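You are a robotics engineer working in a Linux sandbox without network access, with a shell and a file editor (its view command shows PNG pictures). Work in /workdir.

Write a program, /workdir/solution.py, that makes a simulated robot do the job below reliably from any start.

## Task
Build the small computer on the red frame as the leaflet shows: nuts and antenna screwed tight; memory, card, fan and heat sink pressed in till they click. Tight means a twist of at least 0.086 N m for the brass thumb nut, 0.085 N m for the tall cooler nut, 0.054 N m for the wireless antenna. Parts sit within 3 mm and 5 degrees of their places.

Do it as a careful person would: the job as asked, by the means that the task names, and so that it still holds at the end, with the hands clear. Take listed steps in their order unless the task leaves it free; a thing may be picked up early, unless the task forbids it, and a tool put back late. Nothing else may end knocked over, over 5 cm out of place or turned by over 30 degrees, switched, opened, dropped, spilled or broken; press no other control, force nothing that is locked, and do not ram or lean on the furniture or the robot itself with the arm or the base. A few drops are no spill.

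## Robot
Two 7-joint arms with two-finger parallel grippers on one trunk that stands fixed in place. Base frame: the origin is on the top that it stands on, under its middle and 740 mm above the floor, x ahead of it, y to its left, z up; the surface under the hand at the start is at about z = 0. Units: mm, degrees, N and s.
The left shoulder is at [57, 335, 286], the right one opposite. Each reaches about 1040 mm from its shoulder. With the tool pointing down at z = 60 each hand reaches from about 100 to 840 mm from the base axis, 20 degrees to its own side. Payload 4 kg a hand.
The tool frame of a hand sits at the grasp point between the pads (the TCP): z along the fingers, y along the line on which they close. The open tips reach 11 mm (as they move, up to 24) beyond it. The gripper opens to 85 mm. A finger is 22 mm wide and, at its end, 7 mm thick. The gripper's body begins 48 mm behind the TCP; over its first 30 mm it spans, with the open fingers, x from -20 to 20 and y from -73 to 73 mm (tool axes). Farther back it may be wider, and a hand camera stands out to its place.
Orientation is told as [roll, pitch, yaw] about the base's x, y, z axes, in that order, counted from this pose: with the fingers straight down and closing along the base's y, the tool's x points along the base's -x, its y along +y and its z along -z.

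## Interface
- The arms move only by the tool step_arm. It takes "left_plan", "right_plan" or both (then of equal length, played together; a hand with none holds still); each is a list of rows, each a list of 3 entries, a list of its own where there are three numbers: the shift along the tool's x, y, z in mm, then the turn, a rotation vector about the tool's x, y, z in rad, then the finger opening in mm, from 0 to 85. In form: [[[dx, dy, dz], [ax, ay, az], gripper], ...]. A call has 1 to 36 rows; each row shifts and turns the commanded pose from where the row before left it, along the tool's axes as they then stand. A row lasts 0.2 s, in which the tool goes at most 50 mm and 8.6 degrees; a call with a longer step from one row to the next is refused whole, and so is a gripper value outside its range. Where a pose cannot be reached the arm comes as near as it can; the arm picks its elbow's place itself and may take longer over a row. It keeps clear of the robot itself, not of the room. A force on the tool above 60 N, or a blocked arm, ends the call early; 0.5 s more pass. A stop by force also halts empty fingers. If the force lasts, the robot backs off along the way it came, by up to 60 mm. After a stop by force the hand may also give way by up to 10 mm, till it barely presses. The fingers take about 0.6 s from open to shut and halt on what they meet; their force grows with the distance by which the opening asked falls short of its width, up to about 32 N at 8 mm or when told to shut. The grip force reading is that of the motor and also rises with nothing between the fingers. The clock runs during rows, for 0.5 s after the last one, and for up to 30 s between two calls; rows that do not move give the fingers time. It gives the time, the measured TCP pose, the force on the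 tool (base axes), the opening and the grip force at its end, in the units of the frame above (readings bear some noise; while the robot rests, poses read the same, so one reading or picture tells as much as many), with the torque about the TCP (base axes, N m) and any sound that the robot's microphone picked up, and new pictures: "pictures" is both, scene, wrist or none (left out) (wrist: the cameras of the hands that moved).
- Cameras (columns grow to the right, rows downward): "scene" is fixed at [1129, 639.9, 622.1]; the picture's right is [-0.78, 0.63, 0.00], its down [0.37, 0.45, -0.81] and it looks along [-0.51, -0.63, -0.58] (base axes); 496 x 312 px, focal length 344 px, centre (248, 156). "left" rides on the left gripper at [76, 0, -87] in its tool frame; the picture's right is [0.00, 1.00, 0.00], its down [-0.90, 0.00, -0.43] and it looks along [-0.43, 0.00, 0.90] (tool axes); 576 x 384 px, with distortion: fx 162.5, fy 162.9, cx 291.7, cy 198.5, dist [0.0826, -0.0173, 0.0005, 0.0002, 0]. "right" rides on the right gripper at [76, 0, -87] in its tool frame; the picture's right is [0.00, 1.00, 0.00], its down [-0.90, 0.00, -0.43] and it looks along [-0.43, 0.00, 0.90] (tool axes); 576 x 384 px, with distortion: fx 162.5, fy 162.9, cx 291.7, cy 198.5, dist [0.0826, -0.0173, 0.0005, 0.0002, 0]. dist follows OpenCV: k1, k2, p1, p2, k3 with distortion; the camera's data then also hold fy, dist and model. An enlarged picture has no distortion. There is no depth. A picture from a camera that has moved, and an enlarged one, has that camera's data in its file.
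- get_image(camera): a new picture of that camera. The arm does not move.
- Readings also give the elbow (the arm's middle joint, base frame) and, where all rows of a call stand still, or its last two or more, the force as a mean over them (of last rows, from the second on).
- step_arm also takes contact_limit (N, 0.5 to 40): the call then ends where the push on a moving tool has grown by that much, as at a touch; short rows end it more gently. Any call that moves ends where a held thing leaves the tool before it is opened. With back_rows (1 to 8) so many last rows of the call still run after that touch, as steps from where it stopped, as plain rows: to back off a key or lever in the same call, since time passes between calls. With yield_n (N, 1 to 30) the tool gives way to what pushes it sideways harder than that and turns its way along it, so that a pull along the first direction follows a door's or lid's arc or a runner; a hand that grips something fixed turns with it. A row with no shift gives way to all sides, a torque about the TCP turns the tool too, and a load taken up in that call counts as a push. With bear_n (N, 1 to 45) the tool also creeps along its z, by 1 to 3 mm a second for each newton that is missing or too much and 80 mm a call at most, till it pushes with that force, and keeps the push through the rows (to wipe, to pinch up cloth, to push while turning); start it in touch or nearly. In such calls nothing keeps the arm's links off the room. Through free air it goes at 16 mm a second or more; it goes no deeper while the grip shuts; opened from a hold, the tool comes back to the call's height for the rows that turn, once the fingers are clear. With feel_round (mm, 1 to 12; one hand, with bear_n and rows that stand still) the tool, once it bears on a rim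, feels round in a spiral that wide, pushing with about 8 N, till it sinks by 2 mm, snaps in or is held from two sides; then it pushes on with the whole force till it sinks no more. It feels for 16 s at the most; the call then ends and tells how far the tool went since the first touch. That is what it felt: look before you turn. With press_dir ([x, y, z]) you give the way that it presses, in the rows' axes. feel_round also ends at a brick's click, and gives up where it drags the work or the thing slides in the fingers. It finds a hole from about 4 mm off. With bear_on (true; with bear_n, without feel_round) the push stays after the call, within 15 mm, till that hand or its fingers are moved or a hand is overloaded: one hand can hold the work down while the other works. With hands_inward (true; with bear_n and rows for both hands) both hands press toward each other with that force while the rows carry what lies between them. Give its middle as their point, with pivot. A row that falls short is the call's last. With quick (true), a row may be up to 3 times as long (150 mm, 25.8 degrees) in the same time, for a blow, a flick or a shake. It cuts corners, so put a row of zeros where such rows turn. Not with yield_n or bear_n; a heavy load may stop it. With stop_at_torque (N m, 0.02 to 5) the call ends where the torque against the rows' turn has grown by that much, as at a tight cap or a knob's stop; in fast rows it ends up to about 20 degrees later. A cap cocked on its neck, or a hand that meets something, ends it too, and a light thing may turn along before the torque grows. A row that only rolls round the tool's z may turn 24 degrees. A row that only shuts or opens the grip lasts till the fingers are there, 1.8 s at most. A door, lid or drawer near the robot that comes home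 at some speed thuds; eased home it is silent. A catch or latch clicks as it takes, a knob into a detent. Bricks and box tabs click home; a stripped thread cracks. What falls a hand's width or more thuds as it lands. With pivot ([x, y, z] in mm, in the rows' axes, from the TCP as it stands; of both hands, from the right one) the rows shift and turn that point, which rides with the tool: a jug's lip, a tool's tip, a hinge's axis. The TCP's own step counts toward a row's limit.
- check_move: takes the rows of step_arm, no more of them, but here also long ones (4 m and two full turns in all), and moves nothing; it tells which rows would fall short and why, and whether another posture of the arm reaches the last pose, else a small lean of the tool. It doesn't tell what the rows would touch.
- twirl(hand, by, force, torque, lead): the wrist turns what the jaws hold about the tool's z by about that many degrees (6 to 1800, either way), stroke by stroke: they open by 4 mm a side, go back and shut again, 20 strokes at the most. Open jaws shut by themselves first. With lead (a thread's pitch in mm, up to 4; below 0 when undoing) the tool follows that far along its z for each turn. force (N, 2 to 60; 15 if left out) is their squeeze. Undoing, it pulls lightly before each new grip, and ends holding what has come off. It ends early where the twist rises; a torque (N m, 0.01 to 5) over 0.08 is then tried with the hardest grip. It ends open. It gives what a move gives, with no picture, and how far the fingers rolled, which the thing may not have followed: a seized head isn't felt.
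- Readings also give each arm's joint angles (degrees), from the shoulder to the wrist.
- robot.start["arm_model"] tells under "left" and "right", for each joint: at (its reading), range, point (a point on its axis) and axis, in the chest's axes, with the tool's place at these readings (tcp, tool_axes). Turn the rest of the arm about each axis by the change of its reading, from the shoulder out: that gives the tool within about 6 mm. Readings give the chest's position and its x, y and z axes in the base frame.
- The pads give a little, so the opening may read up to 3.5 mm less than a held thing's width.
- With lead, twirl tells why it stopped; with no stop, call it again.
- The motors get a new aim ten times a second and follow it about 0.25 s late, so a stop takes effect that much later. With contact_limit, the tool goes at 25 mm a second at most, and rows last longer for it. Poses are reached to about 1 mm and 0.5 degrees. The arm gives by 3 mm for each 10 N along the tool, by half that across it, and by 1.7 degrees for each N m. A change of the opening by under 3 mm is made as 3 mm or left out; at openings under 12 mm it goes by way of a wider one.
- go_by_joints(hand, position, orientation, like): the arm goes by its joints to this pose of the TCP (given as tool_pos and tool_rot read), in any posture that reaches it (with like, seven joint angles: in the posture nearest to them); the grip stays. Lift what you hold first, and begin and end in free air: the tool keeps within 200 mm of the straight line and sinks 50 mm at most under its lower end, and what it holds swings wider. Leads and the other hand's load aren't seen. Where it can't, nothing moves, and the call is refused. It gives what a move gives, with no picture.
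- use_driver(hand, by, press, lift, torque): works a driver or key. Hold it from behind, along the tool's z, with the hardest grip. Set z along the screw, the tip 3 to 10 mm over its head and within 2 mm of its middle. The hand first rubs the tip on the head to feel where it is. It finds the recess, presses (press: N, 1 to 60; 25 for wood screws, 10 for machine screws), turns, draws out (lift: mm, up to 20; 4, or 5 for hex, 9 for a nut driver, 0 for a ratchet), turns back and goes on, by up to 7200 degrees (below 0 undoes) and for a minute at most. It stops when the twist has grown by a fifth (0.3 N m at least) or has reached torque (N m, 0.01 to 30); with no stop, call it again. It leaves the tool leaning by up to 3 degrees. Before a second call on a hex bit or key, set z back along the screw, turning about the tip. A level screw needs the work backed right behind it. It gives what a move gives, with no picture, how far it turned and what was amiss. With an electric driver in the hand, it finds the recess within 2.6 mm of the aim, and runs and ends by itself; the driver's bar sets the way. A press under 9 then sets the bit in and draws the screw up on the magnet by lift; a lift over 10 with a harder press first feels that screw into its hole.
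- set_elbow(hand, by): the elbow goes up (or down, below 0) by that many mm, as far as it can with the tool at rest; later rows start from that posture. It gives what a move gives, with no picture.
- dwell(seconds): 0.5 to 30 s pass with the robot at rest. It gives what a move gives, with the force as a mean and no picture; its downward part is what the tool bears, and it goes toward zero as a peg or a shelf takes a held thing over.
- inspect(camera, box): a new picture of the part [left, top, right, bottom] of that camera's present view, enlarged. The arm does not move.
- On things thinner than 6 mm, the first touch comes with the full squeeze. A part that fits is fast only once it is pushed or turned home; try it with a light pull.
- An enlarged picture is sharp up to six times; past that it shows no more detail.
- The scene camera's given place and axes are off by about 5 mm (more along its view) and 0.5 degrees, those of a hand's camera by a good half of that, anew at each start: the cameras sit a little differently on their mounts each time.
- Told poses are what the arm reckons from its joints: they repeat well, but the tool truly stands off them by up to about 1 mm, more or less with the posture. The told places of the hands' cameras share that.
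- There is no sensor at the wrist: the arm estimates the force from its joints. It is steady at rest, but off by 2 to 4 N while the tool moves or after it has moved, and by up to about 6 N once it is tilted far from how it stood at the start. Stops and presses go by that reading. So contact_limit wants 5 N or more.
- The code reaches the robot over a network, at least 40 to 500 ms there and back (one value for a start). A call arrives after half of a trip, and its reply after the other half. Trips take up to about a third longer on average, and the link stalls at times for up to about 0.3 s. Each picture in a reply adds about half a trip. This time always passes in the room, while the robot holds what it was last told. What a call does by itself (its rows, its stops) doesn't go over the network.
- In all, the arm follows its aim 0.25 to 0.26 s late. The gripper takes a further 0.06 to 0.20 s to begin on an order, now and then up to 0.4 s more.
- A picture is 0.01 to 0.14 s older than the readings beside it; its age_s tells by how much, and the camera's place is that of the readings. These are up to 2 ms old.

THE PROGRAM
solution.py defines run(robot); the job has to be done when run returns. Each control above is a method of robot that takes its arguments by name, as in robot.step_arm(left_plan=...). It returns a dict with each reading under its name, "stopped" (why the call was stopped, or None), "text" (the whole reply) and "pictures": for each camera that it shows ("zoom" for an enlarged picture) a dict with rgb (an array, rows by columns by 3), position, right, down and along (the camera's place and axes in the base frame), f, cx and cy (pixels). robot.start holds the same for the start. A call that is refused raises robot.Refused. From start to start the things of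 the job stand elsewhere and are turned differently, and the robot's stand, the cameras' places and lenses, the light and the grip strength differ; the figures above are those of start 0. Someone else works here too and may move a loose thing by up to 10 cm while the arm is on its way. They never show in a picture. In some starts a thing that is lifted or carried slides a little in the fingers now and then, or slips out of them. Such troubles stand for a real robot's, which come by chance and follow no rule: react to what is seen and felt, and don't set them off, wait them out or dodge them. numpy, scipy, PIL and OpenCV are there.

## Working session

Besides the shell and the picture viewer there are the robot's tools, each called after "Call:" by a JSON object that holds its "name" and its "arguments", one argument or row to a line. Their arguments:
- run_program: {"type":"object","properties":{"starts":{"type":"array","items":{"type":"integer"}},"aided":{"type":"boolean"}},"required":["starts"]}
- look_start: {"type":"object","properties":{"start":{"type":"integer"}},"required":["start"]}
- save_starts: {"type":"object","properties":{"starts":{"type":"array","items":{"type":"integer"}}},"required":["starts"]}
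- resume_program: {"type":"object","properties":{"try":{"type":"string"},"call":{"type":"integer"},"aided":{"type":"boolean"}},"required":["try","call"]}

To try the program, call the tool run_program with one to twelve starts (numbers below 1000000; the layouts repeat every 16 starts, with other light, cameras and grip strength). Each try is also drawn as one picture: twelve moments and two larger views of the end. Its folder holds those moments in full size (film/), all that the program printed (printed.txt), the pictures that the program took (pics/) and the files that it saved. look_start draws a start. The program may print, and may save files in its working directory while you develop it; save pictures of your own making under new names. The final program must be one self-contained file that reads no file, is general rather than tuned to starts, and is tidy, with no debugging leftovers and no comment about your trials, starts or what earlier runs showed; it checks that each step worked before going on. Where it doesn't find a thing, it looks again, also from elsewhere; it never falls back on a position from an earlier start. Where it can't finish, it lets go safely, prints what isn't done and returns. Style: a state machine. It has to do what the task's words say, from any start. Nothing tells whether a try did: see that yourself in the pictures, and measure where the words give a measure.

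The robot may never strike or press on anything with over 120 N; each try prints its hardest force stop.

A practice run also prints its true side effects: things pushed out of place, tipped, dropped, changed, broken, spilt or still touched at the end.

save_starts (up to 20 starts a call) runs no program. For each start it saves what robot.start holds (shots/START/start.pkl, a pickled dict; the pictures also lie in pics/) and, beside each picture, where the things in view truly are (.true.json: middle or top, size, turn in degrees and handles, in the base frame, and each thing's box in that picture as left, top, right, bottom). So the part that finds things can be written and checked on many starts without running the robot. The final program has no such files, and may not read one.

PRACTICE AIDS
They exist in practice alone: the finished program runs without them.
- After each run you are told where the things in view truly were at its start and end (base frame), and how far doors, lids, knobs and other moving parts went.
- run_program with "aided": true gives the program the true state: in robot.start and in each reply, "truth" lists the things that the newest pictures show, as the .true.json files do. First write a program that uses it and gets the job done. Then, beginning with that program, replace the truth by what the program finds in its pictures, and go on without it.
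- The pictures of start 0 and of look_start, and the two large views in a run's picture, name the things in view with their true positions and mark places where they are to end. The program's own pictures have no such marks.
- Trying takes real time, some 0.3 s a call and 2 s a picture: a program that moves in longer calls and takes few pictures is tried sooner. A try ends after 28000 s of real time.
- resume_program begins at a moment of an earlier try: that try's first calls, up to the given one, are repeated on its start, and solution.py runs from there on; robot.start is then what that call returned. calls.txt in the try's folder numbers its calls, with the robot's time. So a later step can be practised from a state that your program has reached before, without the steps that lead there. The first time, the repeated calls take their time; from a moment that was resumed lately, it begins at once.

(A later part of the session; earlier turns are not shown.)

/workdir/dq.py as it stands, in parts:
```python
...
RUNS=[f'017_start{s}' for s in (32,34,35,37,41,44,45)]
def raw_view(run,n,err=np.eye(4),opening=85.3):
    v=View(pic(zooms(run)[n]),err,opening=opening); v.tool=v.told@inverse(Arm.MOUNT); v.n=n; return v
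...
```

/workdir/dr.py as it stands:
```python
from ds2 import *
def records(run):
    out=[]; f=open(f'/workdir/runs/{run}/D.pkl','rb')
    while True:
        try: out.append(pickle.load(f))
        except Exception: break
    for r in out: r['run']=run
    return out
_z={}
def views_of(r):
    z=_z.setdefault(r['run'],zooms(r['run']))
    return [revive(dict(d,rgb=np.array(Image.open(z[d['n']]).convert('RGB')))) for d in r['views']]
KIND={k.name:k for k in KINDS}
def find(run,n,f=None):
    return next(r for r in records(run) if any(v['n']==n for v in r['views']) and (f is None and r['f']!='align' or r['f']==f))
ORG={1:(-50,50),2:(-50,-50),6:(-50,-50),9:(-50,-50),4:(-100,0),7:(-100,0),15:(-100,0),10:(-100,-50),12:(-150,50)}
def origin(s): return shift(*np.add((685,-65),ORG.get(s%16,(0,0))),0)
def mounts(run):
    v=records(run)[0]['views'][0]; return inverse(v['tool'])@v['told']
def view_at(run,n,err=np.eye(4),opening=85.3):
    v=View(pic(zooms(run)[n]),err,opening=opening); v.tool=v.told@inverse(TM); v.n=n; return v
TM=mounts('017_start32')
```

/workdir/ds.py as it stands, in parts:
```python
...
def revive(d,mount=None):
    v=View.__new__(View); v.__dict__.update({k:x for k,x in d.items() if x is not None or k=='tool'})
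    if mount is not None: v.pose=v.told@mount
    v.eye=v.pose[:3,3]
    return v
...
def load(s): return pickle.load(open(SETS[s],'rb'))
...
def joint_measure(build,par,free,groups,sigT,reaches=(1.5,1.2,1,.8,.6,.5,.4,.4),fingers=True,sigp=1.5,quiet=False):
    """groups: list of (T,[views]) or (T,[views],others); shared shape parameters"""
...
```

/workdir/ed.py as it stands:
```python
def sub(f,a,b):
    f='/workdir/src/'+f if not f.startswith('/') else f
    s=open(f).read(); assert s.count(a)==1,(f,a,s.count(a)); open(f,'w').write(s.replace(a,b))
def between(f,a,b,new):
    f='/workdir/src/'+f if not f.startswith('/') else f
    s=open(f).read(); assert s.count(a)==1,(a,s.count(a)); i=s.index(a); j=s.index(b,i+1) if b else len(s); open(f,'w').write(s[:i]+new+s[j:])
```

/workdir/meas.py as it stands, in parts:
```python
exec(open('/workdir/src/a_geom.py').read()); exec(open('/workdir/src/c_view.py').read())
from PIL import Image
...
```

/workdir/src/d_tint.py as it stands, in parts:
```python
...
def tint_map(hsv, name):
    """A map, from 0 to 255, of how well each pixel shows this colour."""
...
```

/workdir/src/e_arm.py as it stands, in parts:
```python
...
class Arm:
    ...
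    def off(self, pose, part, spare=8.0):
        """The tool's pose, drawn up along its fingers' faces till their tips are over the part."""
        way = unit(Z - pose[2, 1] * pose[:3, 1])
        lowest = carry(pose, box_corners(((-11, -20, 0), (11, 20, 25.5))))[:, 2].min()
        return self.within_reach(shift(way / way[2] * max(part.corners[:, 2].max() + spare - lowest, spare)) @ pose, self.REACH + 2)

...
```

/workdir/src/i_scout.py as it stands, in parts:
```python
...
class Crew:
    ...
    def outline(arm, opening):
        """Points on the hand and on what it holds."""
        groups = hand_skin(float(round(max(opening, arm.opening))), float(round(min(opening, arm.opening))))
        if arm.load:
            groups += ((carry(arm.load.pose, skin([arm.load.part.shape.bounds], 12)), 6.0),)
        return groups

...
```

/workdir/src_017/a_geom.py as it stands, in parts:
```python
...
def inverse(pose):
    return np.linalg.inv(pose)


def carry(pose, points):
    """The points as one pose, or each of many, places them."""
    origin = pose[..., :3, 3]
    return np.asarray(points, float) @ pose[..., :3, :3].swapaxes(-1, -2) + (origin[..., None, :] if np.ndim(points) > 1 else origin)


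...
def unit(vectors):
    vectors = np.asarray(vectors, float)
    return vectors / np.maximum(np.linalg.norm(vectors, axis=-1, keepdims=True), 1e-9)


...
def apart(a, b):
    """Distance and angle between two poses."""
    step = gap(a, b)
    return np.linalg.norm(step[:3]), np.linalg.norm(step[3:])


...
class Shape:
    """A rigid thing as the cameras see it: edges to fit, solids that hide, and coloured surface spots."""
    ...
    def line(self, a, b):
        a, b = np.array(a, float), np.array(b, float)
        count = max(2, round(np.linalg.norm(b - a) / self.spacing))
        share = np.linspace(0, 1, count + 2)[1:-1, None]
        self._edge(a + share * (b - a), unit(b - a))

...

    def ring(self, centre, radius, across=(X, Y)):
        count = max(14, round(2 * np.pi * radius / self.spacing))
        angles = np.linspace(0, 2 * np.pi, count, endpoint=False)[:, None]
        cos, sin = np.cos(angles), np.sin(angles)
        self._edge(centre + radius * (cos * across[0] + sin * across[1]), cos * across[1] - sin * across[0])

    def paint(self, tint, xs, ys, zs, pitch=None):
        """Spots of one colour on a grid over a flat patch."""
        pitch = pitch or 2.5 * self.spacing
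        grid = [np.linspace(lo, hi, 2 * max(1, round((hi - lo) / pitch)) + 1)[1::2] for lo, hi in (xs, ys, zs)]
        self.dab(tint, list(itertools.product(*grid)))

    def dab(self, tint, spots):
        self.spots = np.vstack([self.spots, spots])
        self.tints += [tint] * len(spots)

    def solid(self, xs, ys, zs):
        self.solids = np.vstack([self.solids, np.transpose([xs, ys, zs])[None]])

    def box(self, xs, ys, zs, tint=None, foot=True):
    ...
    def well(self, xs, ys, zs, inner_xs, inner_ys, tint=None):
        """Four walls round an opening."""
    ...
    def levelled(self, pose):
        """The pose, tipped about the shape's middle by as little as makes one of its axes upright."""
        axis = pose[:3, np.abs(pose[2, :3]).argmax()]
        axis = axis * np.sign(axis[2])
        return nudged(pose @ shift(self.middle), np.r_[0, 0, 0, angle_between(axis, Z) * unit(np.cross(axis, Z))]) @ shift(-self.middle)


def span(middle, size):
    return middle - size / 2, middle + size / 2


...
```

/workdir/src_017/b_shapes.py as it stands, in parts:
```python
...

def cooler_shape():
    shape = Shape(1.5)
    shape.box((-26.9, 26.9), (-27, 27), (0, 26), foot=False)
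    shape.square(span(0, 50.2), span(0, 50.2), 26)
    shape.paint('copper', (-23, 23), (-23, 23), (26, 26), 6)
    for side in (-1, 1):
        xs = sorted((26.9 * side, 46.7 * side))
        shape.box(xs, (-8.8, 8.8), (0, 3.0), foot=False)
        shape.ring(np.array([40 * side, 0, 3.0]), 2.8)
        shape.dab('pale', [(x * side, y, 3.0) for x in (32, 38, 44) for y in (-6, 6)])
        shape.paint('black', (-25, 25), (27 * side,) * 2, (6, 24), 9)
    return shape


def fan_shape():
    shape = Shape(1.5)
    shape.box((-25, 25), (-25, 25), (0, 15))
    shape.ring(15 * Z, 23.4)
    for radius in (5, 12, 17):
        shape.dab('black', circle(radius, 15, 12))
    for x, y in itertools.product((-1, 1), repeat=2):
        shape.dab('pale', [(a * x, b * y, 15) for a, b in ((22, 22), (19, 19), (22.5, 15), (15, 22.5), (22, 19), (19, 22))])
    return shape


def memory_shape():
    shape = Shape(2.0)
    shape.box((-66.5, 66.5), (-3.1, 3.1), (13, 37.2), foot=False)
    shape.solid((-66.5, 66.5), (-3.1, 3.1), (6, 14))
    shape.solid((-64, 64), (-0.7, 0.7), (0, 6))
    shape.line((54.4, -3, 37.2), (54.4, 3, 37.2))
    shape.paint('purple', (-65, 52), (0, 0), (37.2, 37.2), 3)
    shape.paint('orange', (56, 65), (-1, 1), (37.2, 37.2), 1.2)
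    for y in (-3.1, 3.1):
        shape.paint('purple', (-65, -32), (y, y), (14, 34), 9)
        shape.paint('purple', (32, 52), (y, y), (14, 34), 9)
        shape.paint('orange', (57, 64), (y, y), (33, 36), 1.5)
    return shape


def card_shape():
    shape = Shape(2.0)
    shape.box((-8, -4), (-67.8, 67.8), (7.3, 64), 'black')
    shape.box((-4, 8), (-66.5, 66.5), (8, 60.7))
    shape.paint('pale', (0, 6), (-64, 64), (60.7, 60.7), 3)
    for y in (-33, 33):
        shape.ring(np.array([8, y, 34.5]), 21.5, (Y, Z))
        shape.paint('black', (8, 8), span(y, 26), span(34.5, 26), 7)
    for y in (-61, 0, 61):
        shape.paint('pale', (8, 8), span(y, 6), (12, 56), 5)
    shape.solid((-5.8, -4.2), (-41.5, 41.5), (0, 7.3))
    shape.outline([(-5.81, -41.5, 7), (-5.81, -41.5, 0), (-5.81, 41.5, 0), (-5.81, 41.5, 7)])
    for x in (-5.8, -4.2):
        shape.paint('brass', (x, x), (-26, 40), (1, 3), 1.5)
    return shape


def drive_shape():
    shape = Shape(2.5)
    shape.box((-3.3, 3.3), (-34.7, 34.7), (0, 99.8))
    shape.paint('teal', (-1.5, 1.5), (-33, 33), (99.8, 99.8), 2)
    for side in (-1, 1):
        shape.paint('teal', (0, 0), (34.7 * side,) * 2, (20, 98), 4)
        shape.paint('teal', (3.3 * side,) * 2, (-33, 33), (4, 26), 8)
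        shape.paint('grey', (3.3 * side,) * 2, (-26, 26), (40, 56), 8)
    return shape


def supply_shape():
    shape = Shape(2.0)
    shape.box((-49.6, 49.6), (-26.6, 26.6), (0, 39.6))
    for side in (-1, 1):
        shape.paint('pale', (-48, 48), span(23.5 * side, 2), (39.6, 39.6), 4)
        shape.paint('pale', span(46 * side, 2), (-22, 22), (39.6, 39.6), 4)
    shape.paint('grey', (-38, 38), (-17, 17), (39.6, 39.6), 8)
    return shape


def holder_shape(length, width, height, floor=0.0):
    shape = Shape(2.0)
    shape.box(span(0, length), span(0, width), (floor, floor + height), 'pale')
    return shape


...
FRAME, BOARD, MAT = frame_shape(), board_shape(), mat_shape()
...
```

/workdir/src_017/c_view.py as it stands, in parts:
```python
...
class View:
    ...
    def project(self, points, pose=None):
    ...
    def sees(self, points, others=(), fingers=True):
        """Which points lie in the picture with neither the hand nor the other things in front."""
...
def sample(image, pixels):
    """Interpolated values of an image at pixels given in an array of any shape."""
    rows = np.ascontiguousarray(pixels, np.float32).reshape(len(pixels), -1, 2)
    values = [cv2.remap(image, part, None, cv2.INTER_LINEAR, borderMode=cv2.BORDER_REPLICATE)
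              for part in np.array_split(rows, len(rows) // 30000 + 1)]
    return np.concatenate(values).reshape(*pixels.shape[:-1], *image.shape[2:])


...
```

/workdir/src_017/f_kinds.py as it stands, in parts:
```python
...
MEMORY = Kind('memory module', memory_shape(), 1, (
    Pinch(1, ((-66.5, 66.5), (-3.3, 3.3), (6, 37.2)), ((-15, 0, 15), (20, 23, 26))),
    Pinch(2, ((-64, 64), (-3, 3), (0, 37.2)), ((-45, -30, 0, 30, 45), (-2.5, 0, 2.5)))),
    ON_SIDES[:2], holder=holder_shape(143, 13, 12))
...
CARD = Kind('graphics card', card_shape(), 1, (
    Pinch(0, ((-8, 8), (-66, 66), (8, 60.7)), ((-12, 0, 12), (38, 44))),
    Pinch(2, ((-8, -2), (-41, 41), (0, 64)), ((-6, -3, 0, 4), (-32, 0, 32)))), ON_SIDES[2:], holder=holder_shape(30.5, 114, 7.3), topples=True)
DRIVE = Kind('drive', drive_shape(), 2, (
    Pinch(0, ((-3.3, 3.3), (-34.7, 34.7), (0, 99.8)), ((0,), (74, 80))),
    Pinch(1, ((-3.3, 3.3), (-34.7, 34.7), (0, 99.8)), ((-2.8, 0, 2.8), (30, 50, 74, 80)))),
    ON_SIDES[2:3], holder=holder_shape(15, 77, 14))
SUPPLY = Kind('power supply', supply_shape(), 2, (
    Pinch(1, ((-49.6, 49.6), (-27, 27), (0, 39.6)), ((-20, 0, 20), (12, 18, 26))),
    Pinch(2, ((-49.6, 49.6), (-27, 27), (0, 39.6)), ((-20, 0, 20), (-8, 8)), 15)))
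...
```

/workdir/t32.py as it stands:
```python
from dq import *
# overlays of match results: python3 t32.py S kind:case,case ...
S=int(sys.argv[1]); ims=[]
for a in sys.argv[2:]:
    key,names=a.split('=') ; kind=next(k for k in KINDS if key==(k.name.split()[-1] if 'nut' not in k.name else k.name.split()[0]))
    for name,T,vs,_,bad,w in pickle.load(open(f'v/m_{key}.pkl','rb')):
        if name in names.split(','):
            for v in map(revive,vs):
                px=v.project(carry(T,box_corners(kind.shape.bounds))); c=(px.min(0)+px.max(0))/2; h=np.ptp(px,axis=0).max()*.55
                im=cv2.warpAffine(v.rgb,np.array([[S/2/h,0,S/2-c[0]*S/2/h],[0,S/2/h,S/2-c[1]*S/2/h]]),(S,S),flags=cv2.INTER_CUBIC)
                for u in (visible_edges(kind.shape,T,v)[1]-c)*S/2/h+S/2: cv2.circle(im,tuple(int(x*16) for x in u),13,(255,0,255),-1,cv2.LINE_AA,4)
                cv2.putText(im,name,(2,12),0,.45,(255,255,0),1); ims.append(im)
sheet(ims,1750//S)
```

View /workdir/v/a.png

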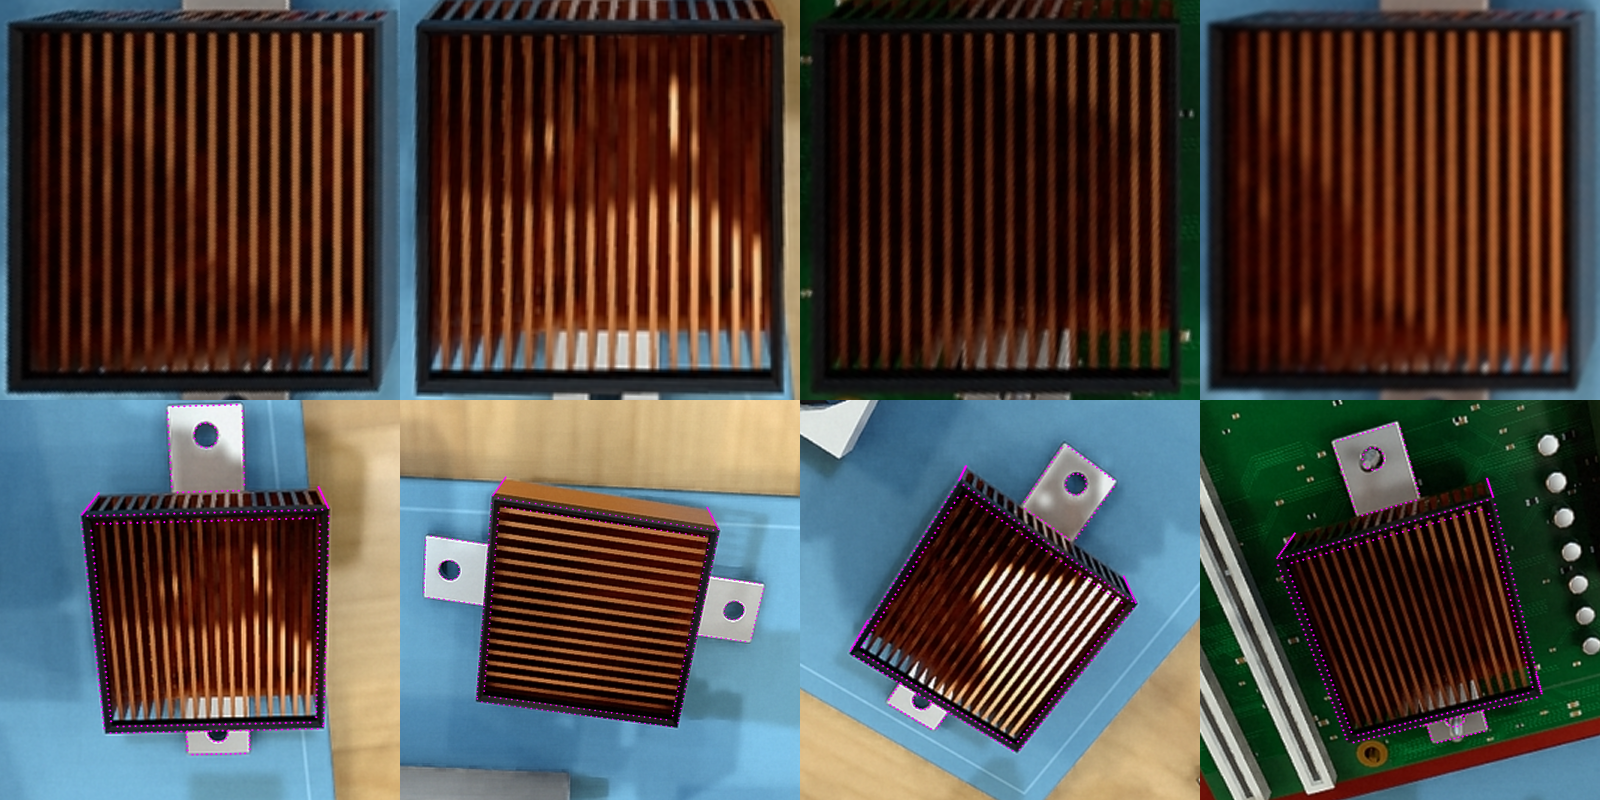

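```bash
cd /workdir && export OMP_NUM_THREADS=1 && python3 t32.py 290 brass=45:40,45:53,45:67 drive=37:59,44:44,44:50 module=34:58,34:64,34:70 supply=44:100,37:92,44:76
```

```text
(no output)
```

View /workdir/v/a.png

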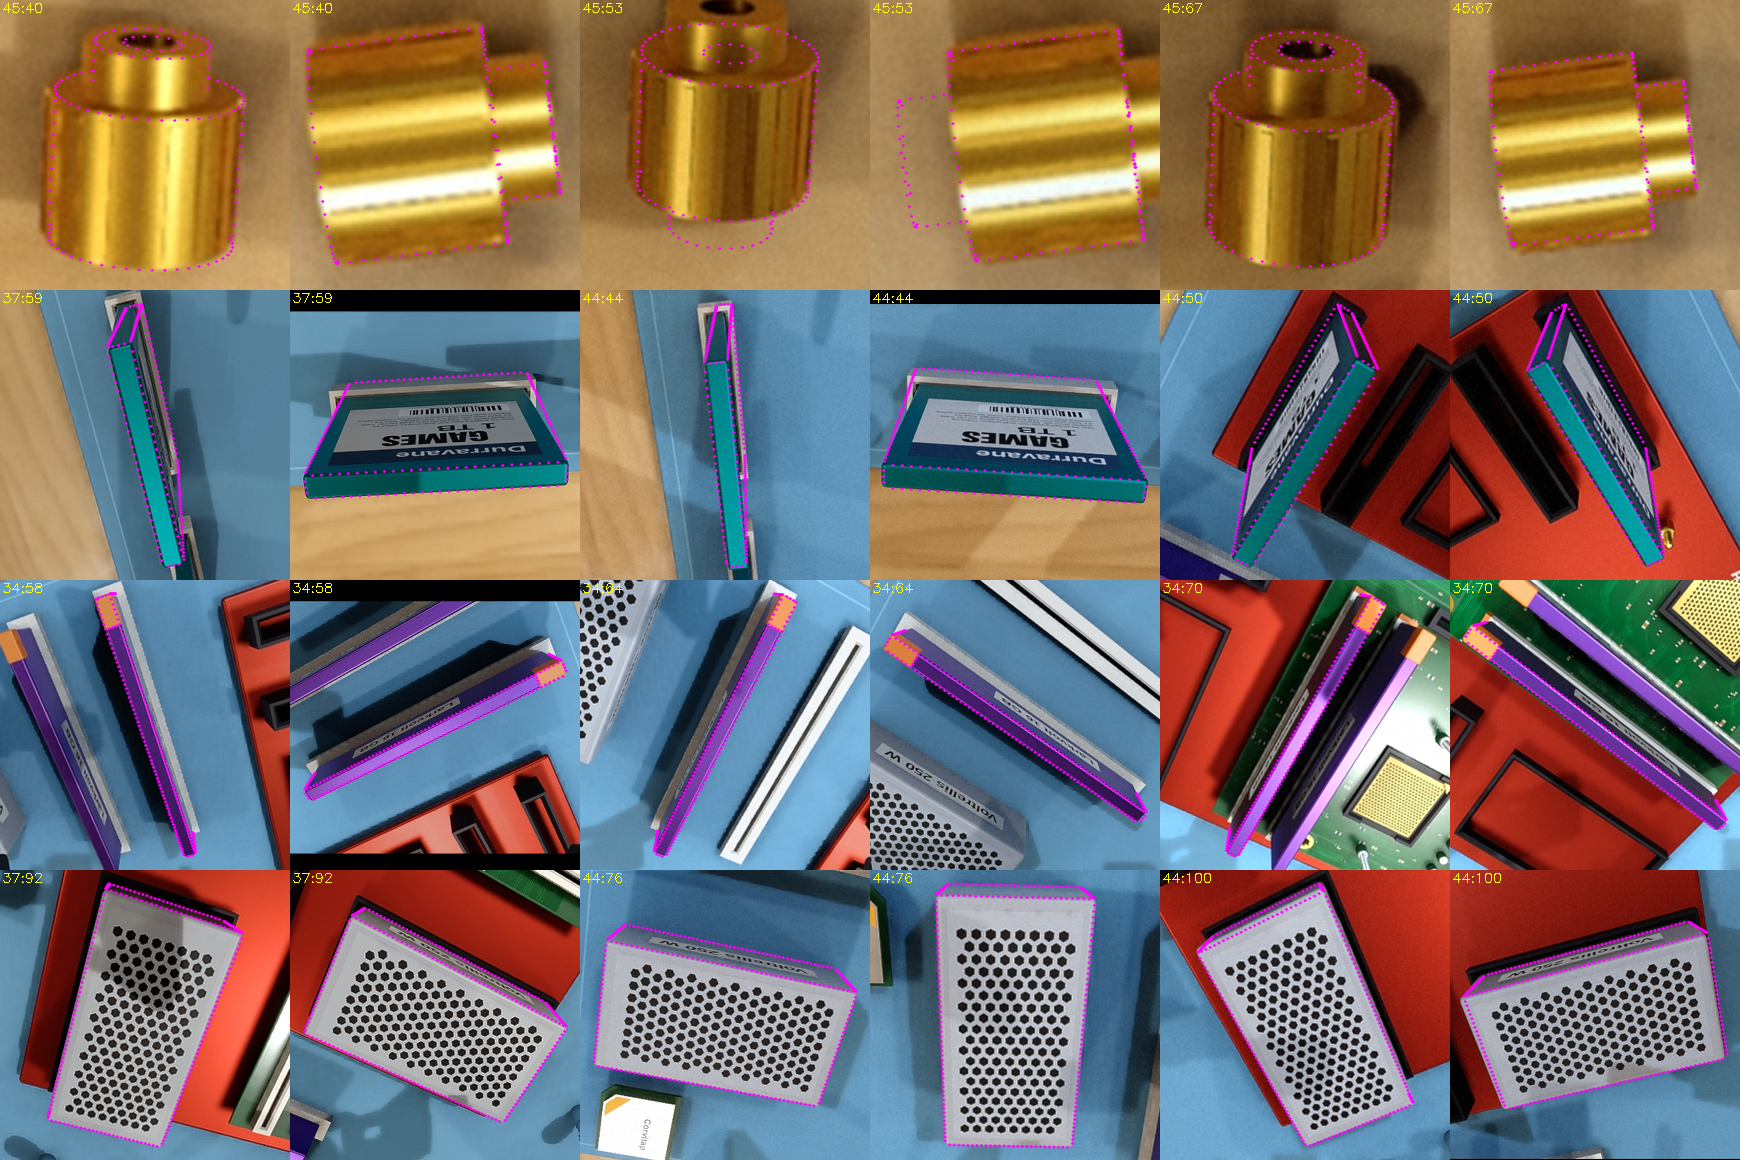

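```bash
cd /workdir && export OMP_NUM_THREADS=1 && cat > t33.py <<'E'
from dq import *
def faces(key,kind,axis,off,us,vs_,pitch,most=4):
    out={}
    for name,T,vs,_,bad,w in pickle.load(open(f'v/m_{key}.pkl','rb')):
        if bad or w[0]<.3: continue
        for v in map(revive,vs):
            e=carry(inverse(T),v.eye)-kind.shape.middle; side=int(np.sign(e[axis])); q=abs(unit(e)[axis])
            a,b=np.meshgrid(np.arange(*us,pitch),np.arange(vs_[1],vs_[0],-pitch)); g=np.zeros((*a.shape,3)); g[...,axis]=off[side>0]; g[...,1-axis]=a; g[...,2]=b
            im=sample(v.rgb,v.project(carry(T,g))).copy(); cv2.putText(im,f'{name} {side}',(2,12),0,.45,(255,255,0),1); out.setdefault(side,[]).append((q,im))
    return [im for side in out for q,im in sorted(out[side],key=lambda x:-x[0])[:most]]
A=faces('drive',DRIVE,0,(-3.3,3.3),(-40,40),(-4,104),.4); B=faces('module',MEMORY,1,(-3.1,3.1),(-80,80),(-4,44),.4,2); C=faces('supply',SUPPLY,1,(-26.6,26.6),(-80,80),(-4,44),.4,2); D=faces('card',CARD,0,(-8,8),(-80,80),(-4,68),.4,2)
rows=[np.hstack(x) for x in(A,B,C,D)]; W=max(r.shape[1] for r in rows)
Image.fromarray(np.vstack([np.pad(r,((0,0),(0,W-r.shape[1]),(0,0))) for r in rows])).save('v/a.png'); print([r.shape for r in rows])
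E
python3 t33.py
```

```text
[(270, 1600, 3), (120, 1600, 3), (120, 1600, 3), (180, 1600, 3)]
```

View /workdir/v/a.png

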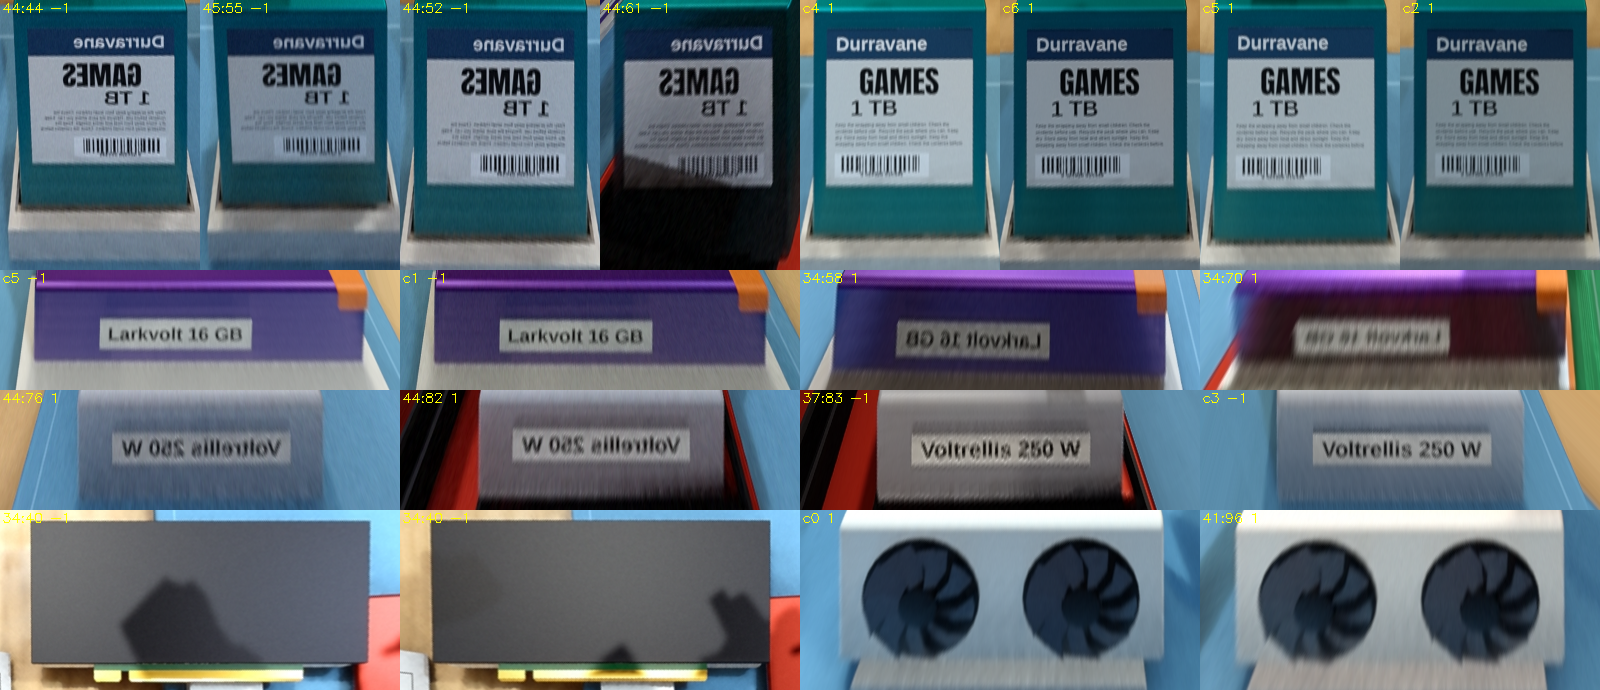

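```bash
cd /workdir && export OMP_NUM_THREADS=1 && cat > t34.py <<'E'
from dq import *
def groups(key,kind,skip=()):
    return [(kind.shape.levelled(T),[revive(d) for d in vs]) for name,T,vs,_,bad,w in pickle.load(open(f'v/m_{key}.pkl','rb')) if w[0]>.3 and name not in skip and apart(T,kind.shape.levelled(T))[1]<2.4]
def panel(s,axis,off,us,zs):
    for side in(-1,1):
        s.outline([tuple(np.roll((off*side,u),axis))+(z,) for u,z in((us[0],zs[0]),(us[1],zs[0]),(us[1],zs[1]),(us[0],zs[1]))])
def drive(p):
    s=Shape(2.5); s.box((-p['t'],p['t']),(-p['w'],p['w']),(23,99.8),foot=False); panel(s,0,p['t'],(-p['lw'],p['lw']),(p['l0'],p['l1']))
    for d in(-1,1): s.line((d*p['t'],-29,p['l2']),(d*p['t'],29,p['l2']))
    return s
def mem(p):
    s=Shape(2.); s.box((-p['l'],p['l']),(-p['t'],p['t']),(13,37.2),foot=False); panel(s,1,p['t'],(p['x0'],p['x1']),(p['l0'],p['l1'])); s.box((p['ox'],p['ox1']),(-p['ot'],p['ot']),(p['oz'],p['oz1'])); return s
def psu(p):
    s=Shape(2.); s.box((-p['l'],p['l']),(-p['t'],p['t']),(p['z0'],39.6)); panel(s,1,p['t'],(-p['x1'],p['x1']),(p['l0'],p['l1'])); return s
S=(1,1,1,.05,.05,1)
joint_measure(drive,dict(t=3.3,w=34.7,lw=29.5,l0=29.5,l1=92.7,l2=80.3),'t w lw l0 l1 l2'.split(),groups('drive',DRIVE),S)
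joint_measure(mem,dict(l=66.5,t=3.1,x0=-40,x1=20.5,l0=12.5,l1=24.5,ox=54.4,ox1=66.9,ot=3.4,oz=28,oz1=37.5),'l t x0 x1 l0 l1 ox ox1 ot oz oz1'.split(),groups('module',MEMORY),S)
joint_measure(psu,dict(l=49.6,t=26.6,x1=36,l0=14.5,l1=27,z0=0),'l t x1 l0 l1 z0'.split(),groups('supply',SUPPLY,('c2',)),S)
E
python3 t34.py; python3 t32.py 430 card=34:40,37:48,37:55,44:110
```

```text
support 0.82 {'t': 3.14, 'w': 34.65, 'lw': 29.45, 'l0': 29.89, 'l1': 92.56, 'l2': 80.17}
support 0.93 {'l': 66.5, 't': 3.06, 'x0': -40.37, 'x1': 20.82, 'l0': 11.67, 'l1': 24.11, 'ox': 54.37, 'ox1': 66.65, 'ot': 3.47, 'oz': 29.42, 'oz1': 37.65}
support 0.86 {'l': 49.61, 't': 26.59, 'x1': 34.89, 'l0': 14.21, 'l1': 26.68, 'z0': -0.08}
```

View /workdir/v/a.png

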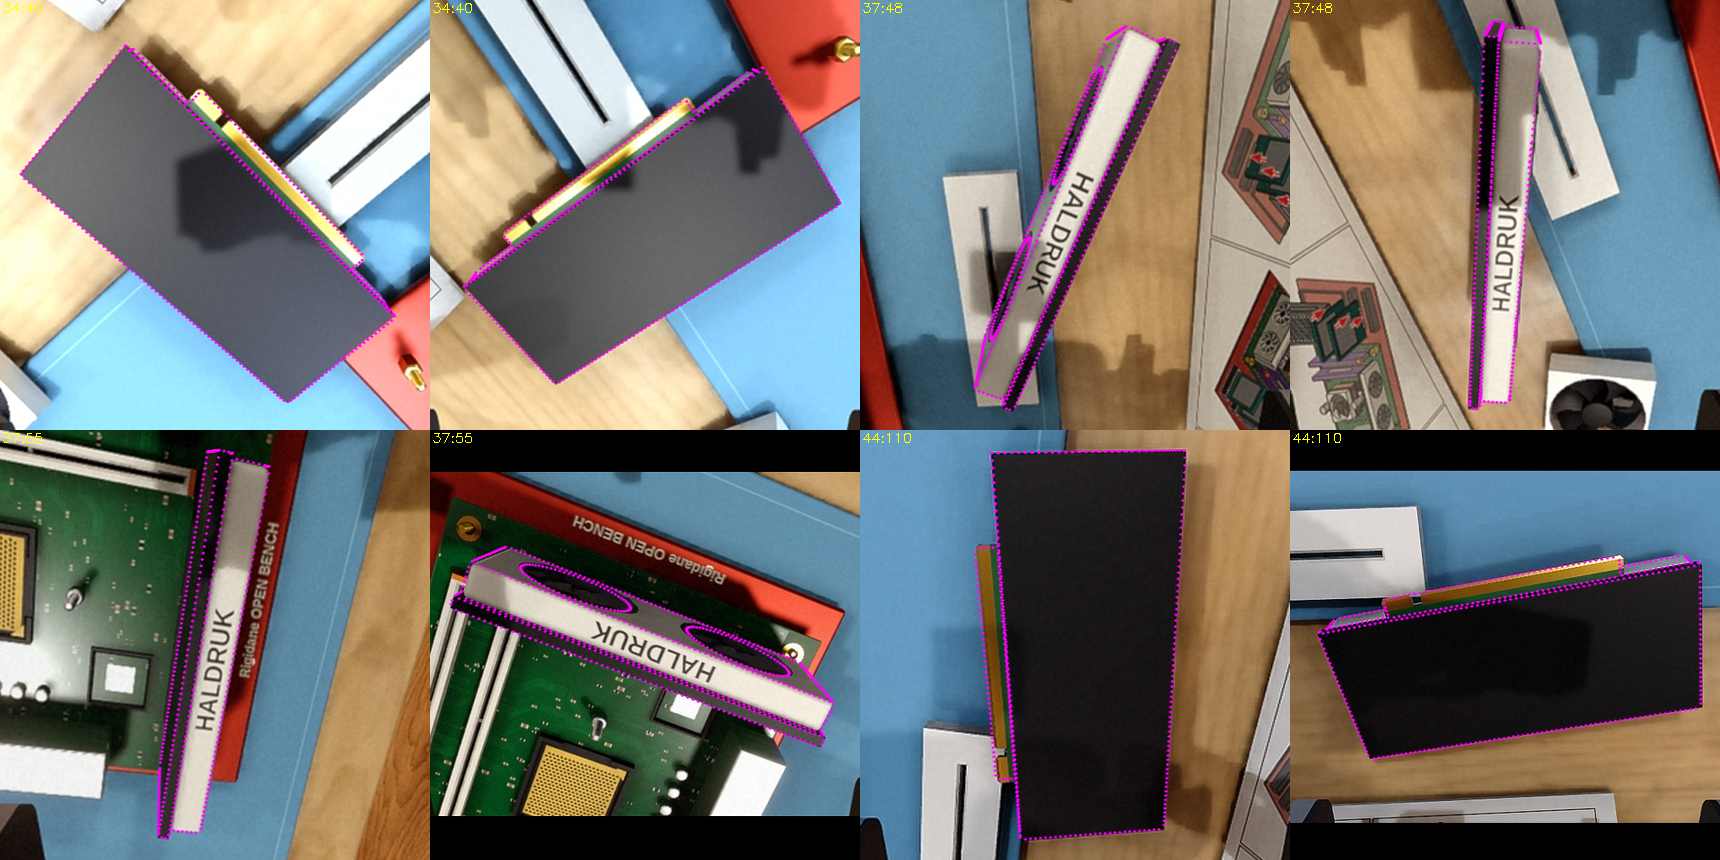

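```bash
cd /workdir && export OMP_NUM_THREADS=1 && python3 - <<'E'
from ed import *
sub('a_geom.py','''    def ring(self''','''    def panel(self, axis, level, across, zs):
        """An upright rectangle, at this level along the x or the y axis."""
        self.outline([(*np.roll((level, across[a]), axis), zs[b]) for a, b in ((0, 0), (1, 0), (1, 1), (0, 1))])

    def ring(self''')
between('b_shapes.py',"def cooler_shape():","def fan_shape",'''def cooler_shape():
    shape, sides = Shape(1.5), span(0, 53.9)
    shape.box(sides, sides, (4, 22))
    shape.well(sides, sides, (22, 26), span(0, 49.9), span(0, 49.9))
    shape.paint('copper', (-23, 23), (-23, 23), (22, 22), 6)
    for y in np.linspace(-23.4, 23.4, 16):
        for side in (-0.6, 0.6):
            shape.line((-8, y + side, 22), (8, y + side, 22))
    for side in (-1, 1):
        shape.box(sorted((20 * side, 46.75 * side)), (-8.8, 8.8), (0, 2.7), foot=False)
        shape.ring(np.array([40 * side, 0, 2.7]), 2.8)
        shape.dab('pale', [(x * side, y, 2.7) for x in (32, 38, 44) for y in (-6, 6)])
        shape.paint('black', (-25, 25), (26.9 * side,) * 2, (23, 25), 5)
    shape.solid((-20, 20), (-20, 20), (0, 4))
    return shape


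''')
between('b_shapes.py',"def memory_shape():","def card_shape",'''def memory_shape():
    shape = Shape(2.0)
    shape.box((-66.5, 66.5), (-3.1, 3.1), (13, 37.2), foot=False)
    shape.solid((-66.5, 66.5), (-3.1, 3.1), (6, 14))
    shape.solid((-64, 64), (-0.7, 0.7), (0, 6))
    shape.box((54.4, 66.6), (-3.4, 3.4), (29.4, 37.6))
    shape.paint('purple', (-65, 52), (0, 0), (37.2, 37.2), 3)
    shape.paint('orange', (56, 65), (-1, 1), (37.6, 37.6), 1.2)
    for side in (-1, 1):
        shape.panel(1, 3.1 * side, (-40.4, 20.8), (11.7, 24.1))
        for xs in ((-65, -43), (24, 52)):
            shape.paint('purple', xs, (3.1 * side,) * 2, (14, 34), 9)
        shape.paint('orange', (57, 64), (3.4 * side,) * 2, (31, 36), 1.5)
    return shape


''')
sub('b_shapes.py',"""    for y in (-33, 33):
        shape.ring(np.array([8, y, 34.5]), 21.5, (Y, Z))
        shape.paint('black', (8, 8), span(y, 26), span(34.5, 26), 7)""","""    for y in (-32, 32):
        shape.ring(np.array([8, y, 33]), 23.3, (Y, Z))
        shape.paint('black', (8, 8), span(y, 26), span(33, 26), 7)""")
between('b_shapes.py',"def drive_shape():","def holder_shape",'''def drive_shape():
    shape = Shape(2.5)
    shape.box((-3.2, 3.2), (-34.7, 34.7), (22, 99.8), foot=False)
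    shape.solid((-3.2, 3.2), (-34.7, 34.7), (0, 23))
    shape.paint('teal', (-1.5, 1.5), (-33, 33), (99.8, 99.8), 2)
    for side in (-1, 1):
        shape.panel(0, 3.2 * side, (-29.5, 29.5), (29.9, 80.2))
        shape.paint('teal', (0, 0), (34.7 * side,) * 2, (20, 98), 4)
        shape.paint('teal', (3.2 * side,) * 2, (-33, 33), (14, 27), 6)
        shape.paint('grey', (3.2 * side,) * 2, (-26, 26), (40, 56), 8)
    return shape


def supply_shape():
    shape = Shape(2.0)
    shape.box((-49.6, 49.6), (-26.6, 26.6), (0, 39.6))
    for side in (-1, 1):
        shape.panel(1, 26.6 * side, (-35, 35), (14.2, 26.7))
        shape.paint('pale', (-48, 48), span(23.5 * side, 2), (39.6, 39.6), 4)
        shape.paint('pale', span(46 * side, 2), (-22, 22), (39.6, 39.6), 4)
    shape.paint('grey', (-38, 38), (-17, 17), (39.6, 39.6), 8)
    return shape


''')
E
cat > t35.py <<'E'
from dq import *
runs=[f'016_start{s}' for s in FULL]+RUNS
for run in runs:
    s=int(run.split('start')[1]); F=origin(s); line=run[9:]
    for k in(0,1):
        vs=[raw_view(run,20*k+i) for i in range(3)]; c={}
        for v in vs:
            sp=carry(F,FRAME.spots); ok=v.sees(sp); col=sample(v.rgb,v.project(sp))
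            for n in('red','mat'): c.setdefault(n,[]).extend(col[ok&(np.array(FRAME.tints)==n)])
        for n in c:
            a=np.array(c[n],float); a=a[np.argsort(a.sum(1))]; q=a[int(.5*len(a)):int(.85*len(a))].mean(0); line+=' %s %3d %3d %3d'%(n,*q)
        line+=' |'
    print(line)
E
python3 t35.py
```

```text
17 red 228  73  50 mat 117 162 195 | red 192  55  35 mat  88 130 157 |
18 red 202  62  42 mat  79 130 160 | red 186  61  44 mat  84 136 171 |
19 red 203  67  47 mat  77 124 158 | red 203  70  52 mat  95 141 180 |
20 red 201  75  53 mat 116 123 142 | red 227  83  61 mat 123 158 192 |
22 red 226  78  57 mat 110 158 197 | red 221  73  50 mat 108 149 182 |
24 red 205  66  45 mat  93 135 164 | red 200  61  42 mat  93 132 163 |
28 red 217  84  61 mat 116 148 170 | red 206  66  42 mat 103 134 159 |
30 red 182  52  34 mat  88 115 138 | red 157  45  30 mat  95  98 116 |
31 red 196  63  43 mat  95 148 183 | red 186  64  49 mat  89 139 176 |
32 red 245  98  76 mat 127 170 209 | red 189  71  53 mat 101 140 169 |
34 red 228 101  83 mat 114 169 207 | red 250 112  89 mat 147 183 221 |
35 red 210  82  60 mat 111 164 196 | red 210  76  53 mat 109 157 187 |
37 red 190  53  32 mat 104 134 159 | red 170  44  25 mat  89 129 153 |
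41 red 212  70  46 mat  98 143 173 | red 222  67  41 mat 104 147 177 |
44 red 192  54  35 mat  98 145 183 | red 183  50  32 mat  89 132 167 |
45 red 184  57  41 mat  90 120 146 | red 186  53  37 mat  95 123 150 |
```

```bash
cd /workdir && export OMP_NUM_THREADS=1 && cat > t35.py <<'E'
from dq import *
runs=[f'016_start{s}' for s in FULL]+RUNS; A=[]
for run in runs:
    for k in(0,1):
        vs=[raw_view(run,20*k+i) for i in range(4)]
        A.append([np.percentile(np.vstack([v.rgb[tint_map(v.hsv,n)>100] for v in vs]),65,axis=0) for n in('red','mat')])
A=np.array(A); nom=np.exp(np.log(A).mean(0)); print(nom)
for run,a in zip(np.repeat(runs,2),A):
    x,y=np.log(a),np.log(nom); M=np.c_[x.ravel(),np.tile(np.eye(3),(2,1))]
    s=np.linalg.lstsq(M,y.ravel(),rcond=None)[0]; g,c=np.polyfit(x.ravel(),y.ravel(),1)
    print(run[9:],a.ravel(),'g %.2f'%s[0],np.exp(M@s).round(),'| shared %.2f'%g,np.exp(g*x+c).ravel().round())
E
python3 t35.py | cut -c1-150 | sed 's/\. / /g' | sed -n '1,2p;3~2p'
```

```text
[[197.22  62.37  43.26]
 [ 98.9  150.83 184.39]]
17 [231  70  47 117 169 203.] g 1.00 [196  63  43 100 150 185.] | shared 0.98 [201  63  43 104 148 177.]
18 [205  65  44  88 142 175.] g 1.01 [214  65  44  91 144 180.] | shared 1.02 [212  66  44  90 146 181.]
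19 [210  72  51  86 138 175.] g 1.09 [227  68  46  86 138 175.] | shared 1.10 [221  68  47  83 139 181.]
20 [199  72  53 104 156 190.] g 1.13 [201  63  44  97 150 183.] | shared 1.14 [198  62  44  95 150 188.]
22 [225  80  61 107 162 200.] g 1.16 [215  64  45  91 146 178.] | shared 1.17 [212  63  46  89 144 185.]
24 [206  68  48  95 142 172.] g 1.10 [213  65  44  91 145 180.] | shared 1.09 [216  65  44  93 144 177.]
28 [202  53  30 113 161 187.] g 0.82 [177  61  42 110 153 189.] | shared 0.79 [184  64  41 116 154 173.]
30 [176  50  34  85 135 165.] g 0.91 [195  62  43 100 153 184.] | shared 0.91 [195  62  43 100 153 184.]
31 [201  68  50  94 151 186.] g 1.07 [209  63  44  93 148 180.] | shared 1.08 [204  63  45  90 150 187.]
32 [236  92  71 117 173 213.] g 1.26 [217  65  45  90 144 178.] | shared 1.27 [213  64  46  87 143 187.]
34 [222  91  74 116 175 214.] g 1.30 [213  63  45  92 148 178.] | shared 1.33 [203  62  47  86 148 193.]
35 [210  82  60 108 174 210.] g 1.14 [204  63  44  96 149 182.] | shared 1.17 [193  64  45  89 155 193.]
37 [165  38  22 100 148 178.] g 0.71 [167  60  43 117 157 187.] | shared 0.70 [170  61  42 120 157 179.]
41 [211  71  47  91 141 171.] g 1.07 [219  67  45  89 140 179.] | shared 1.07 [219  68  44  89 142 175.]
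44 [193  58  40  93 146 183.] g 0.95 [198  62  43  99 151 184.] | shared 0.96 [197  62  44  98 150 187.]
45 [173  54  39  86 135 168.] g 0.98 [197  62  44  99 152 183.] | shared 0.99 [194  61  44  97 152 189.]
```

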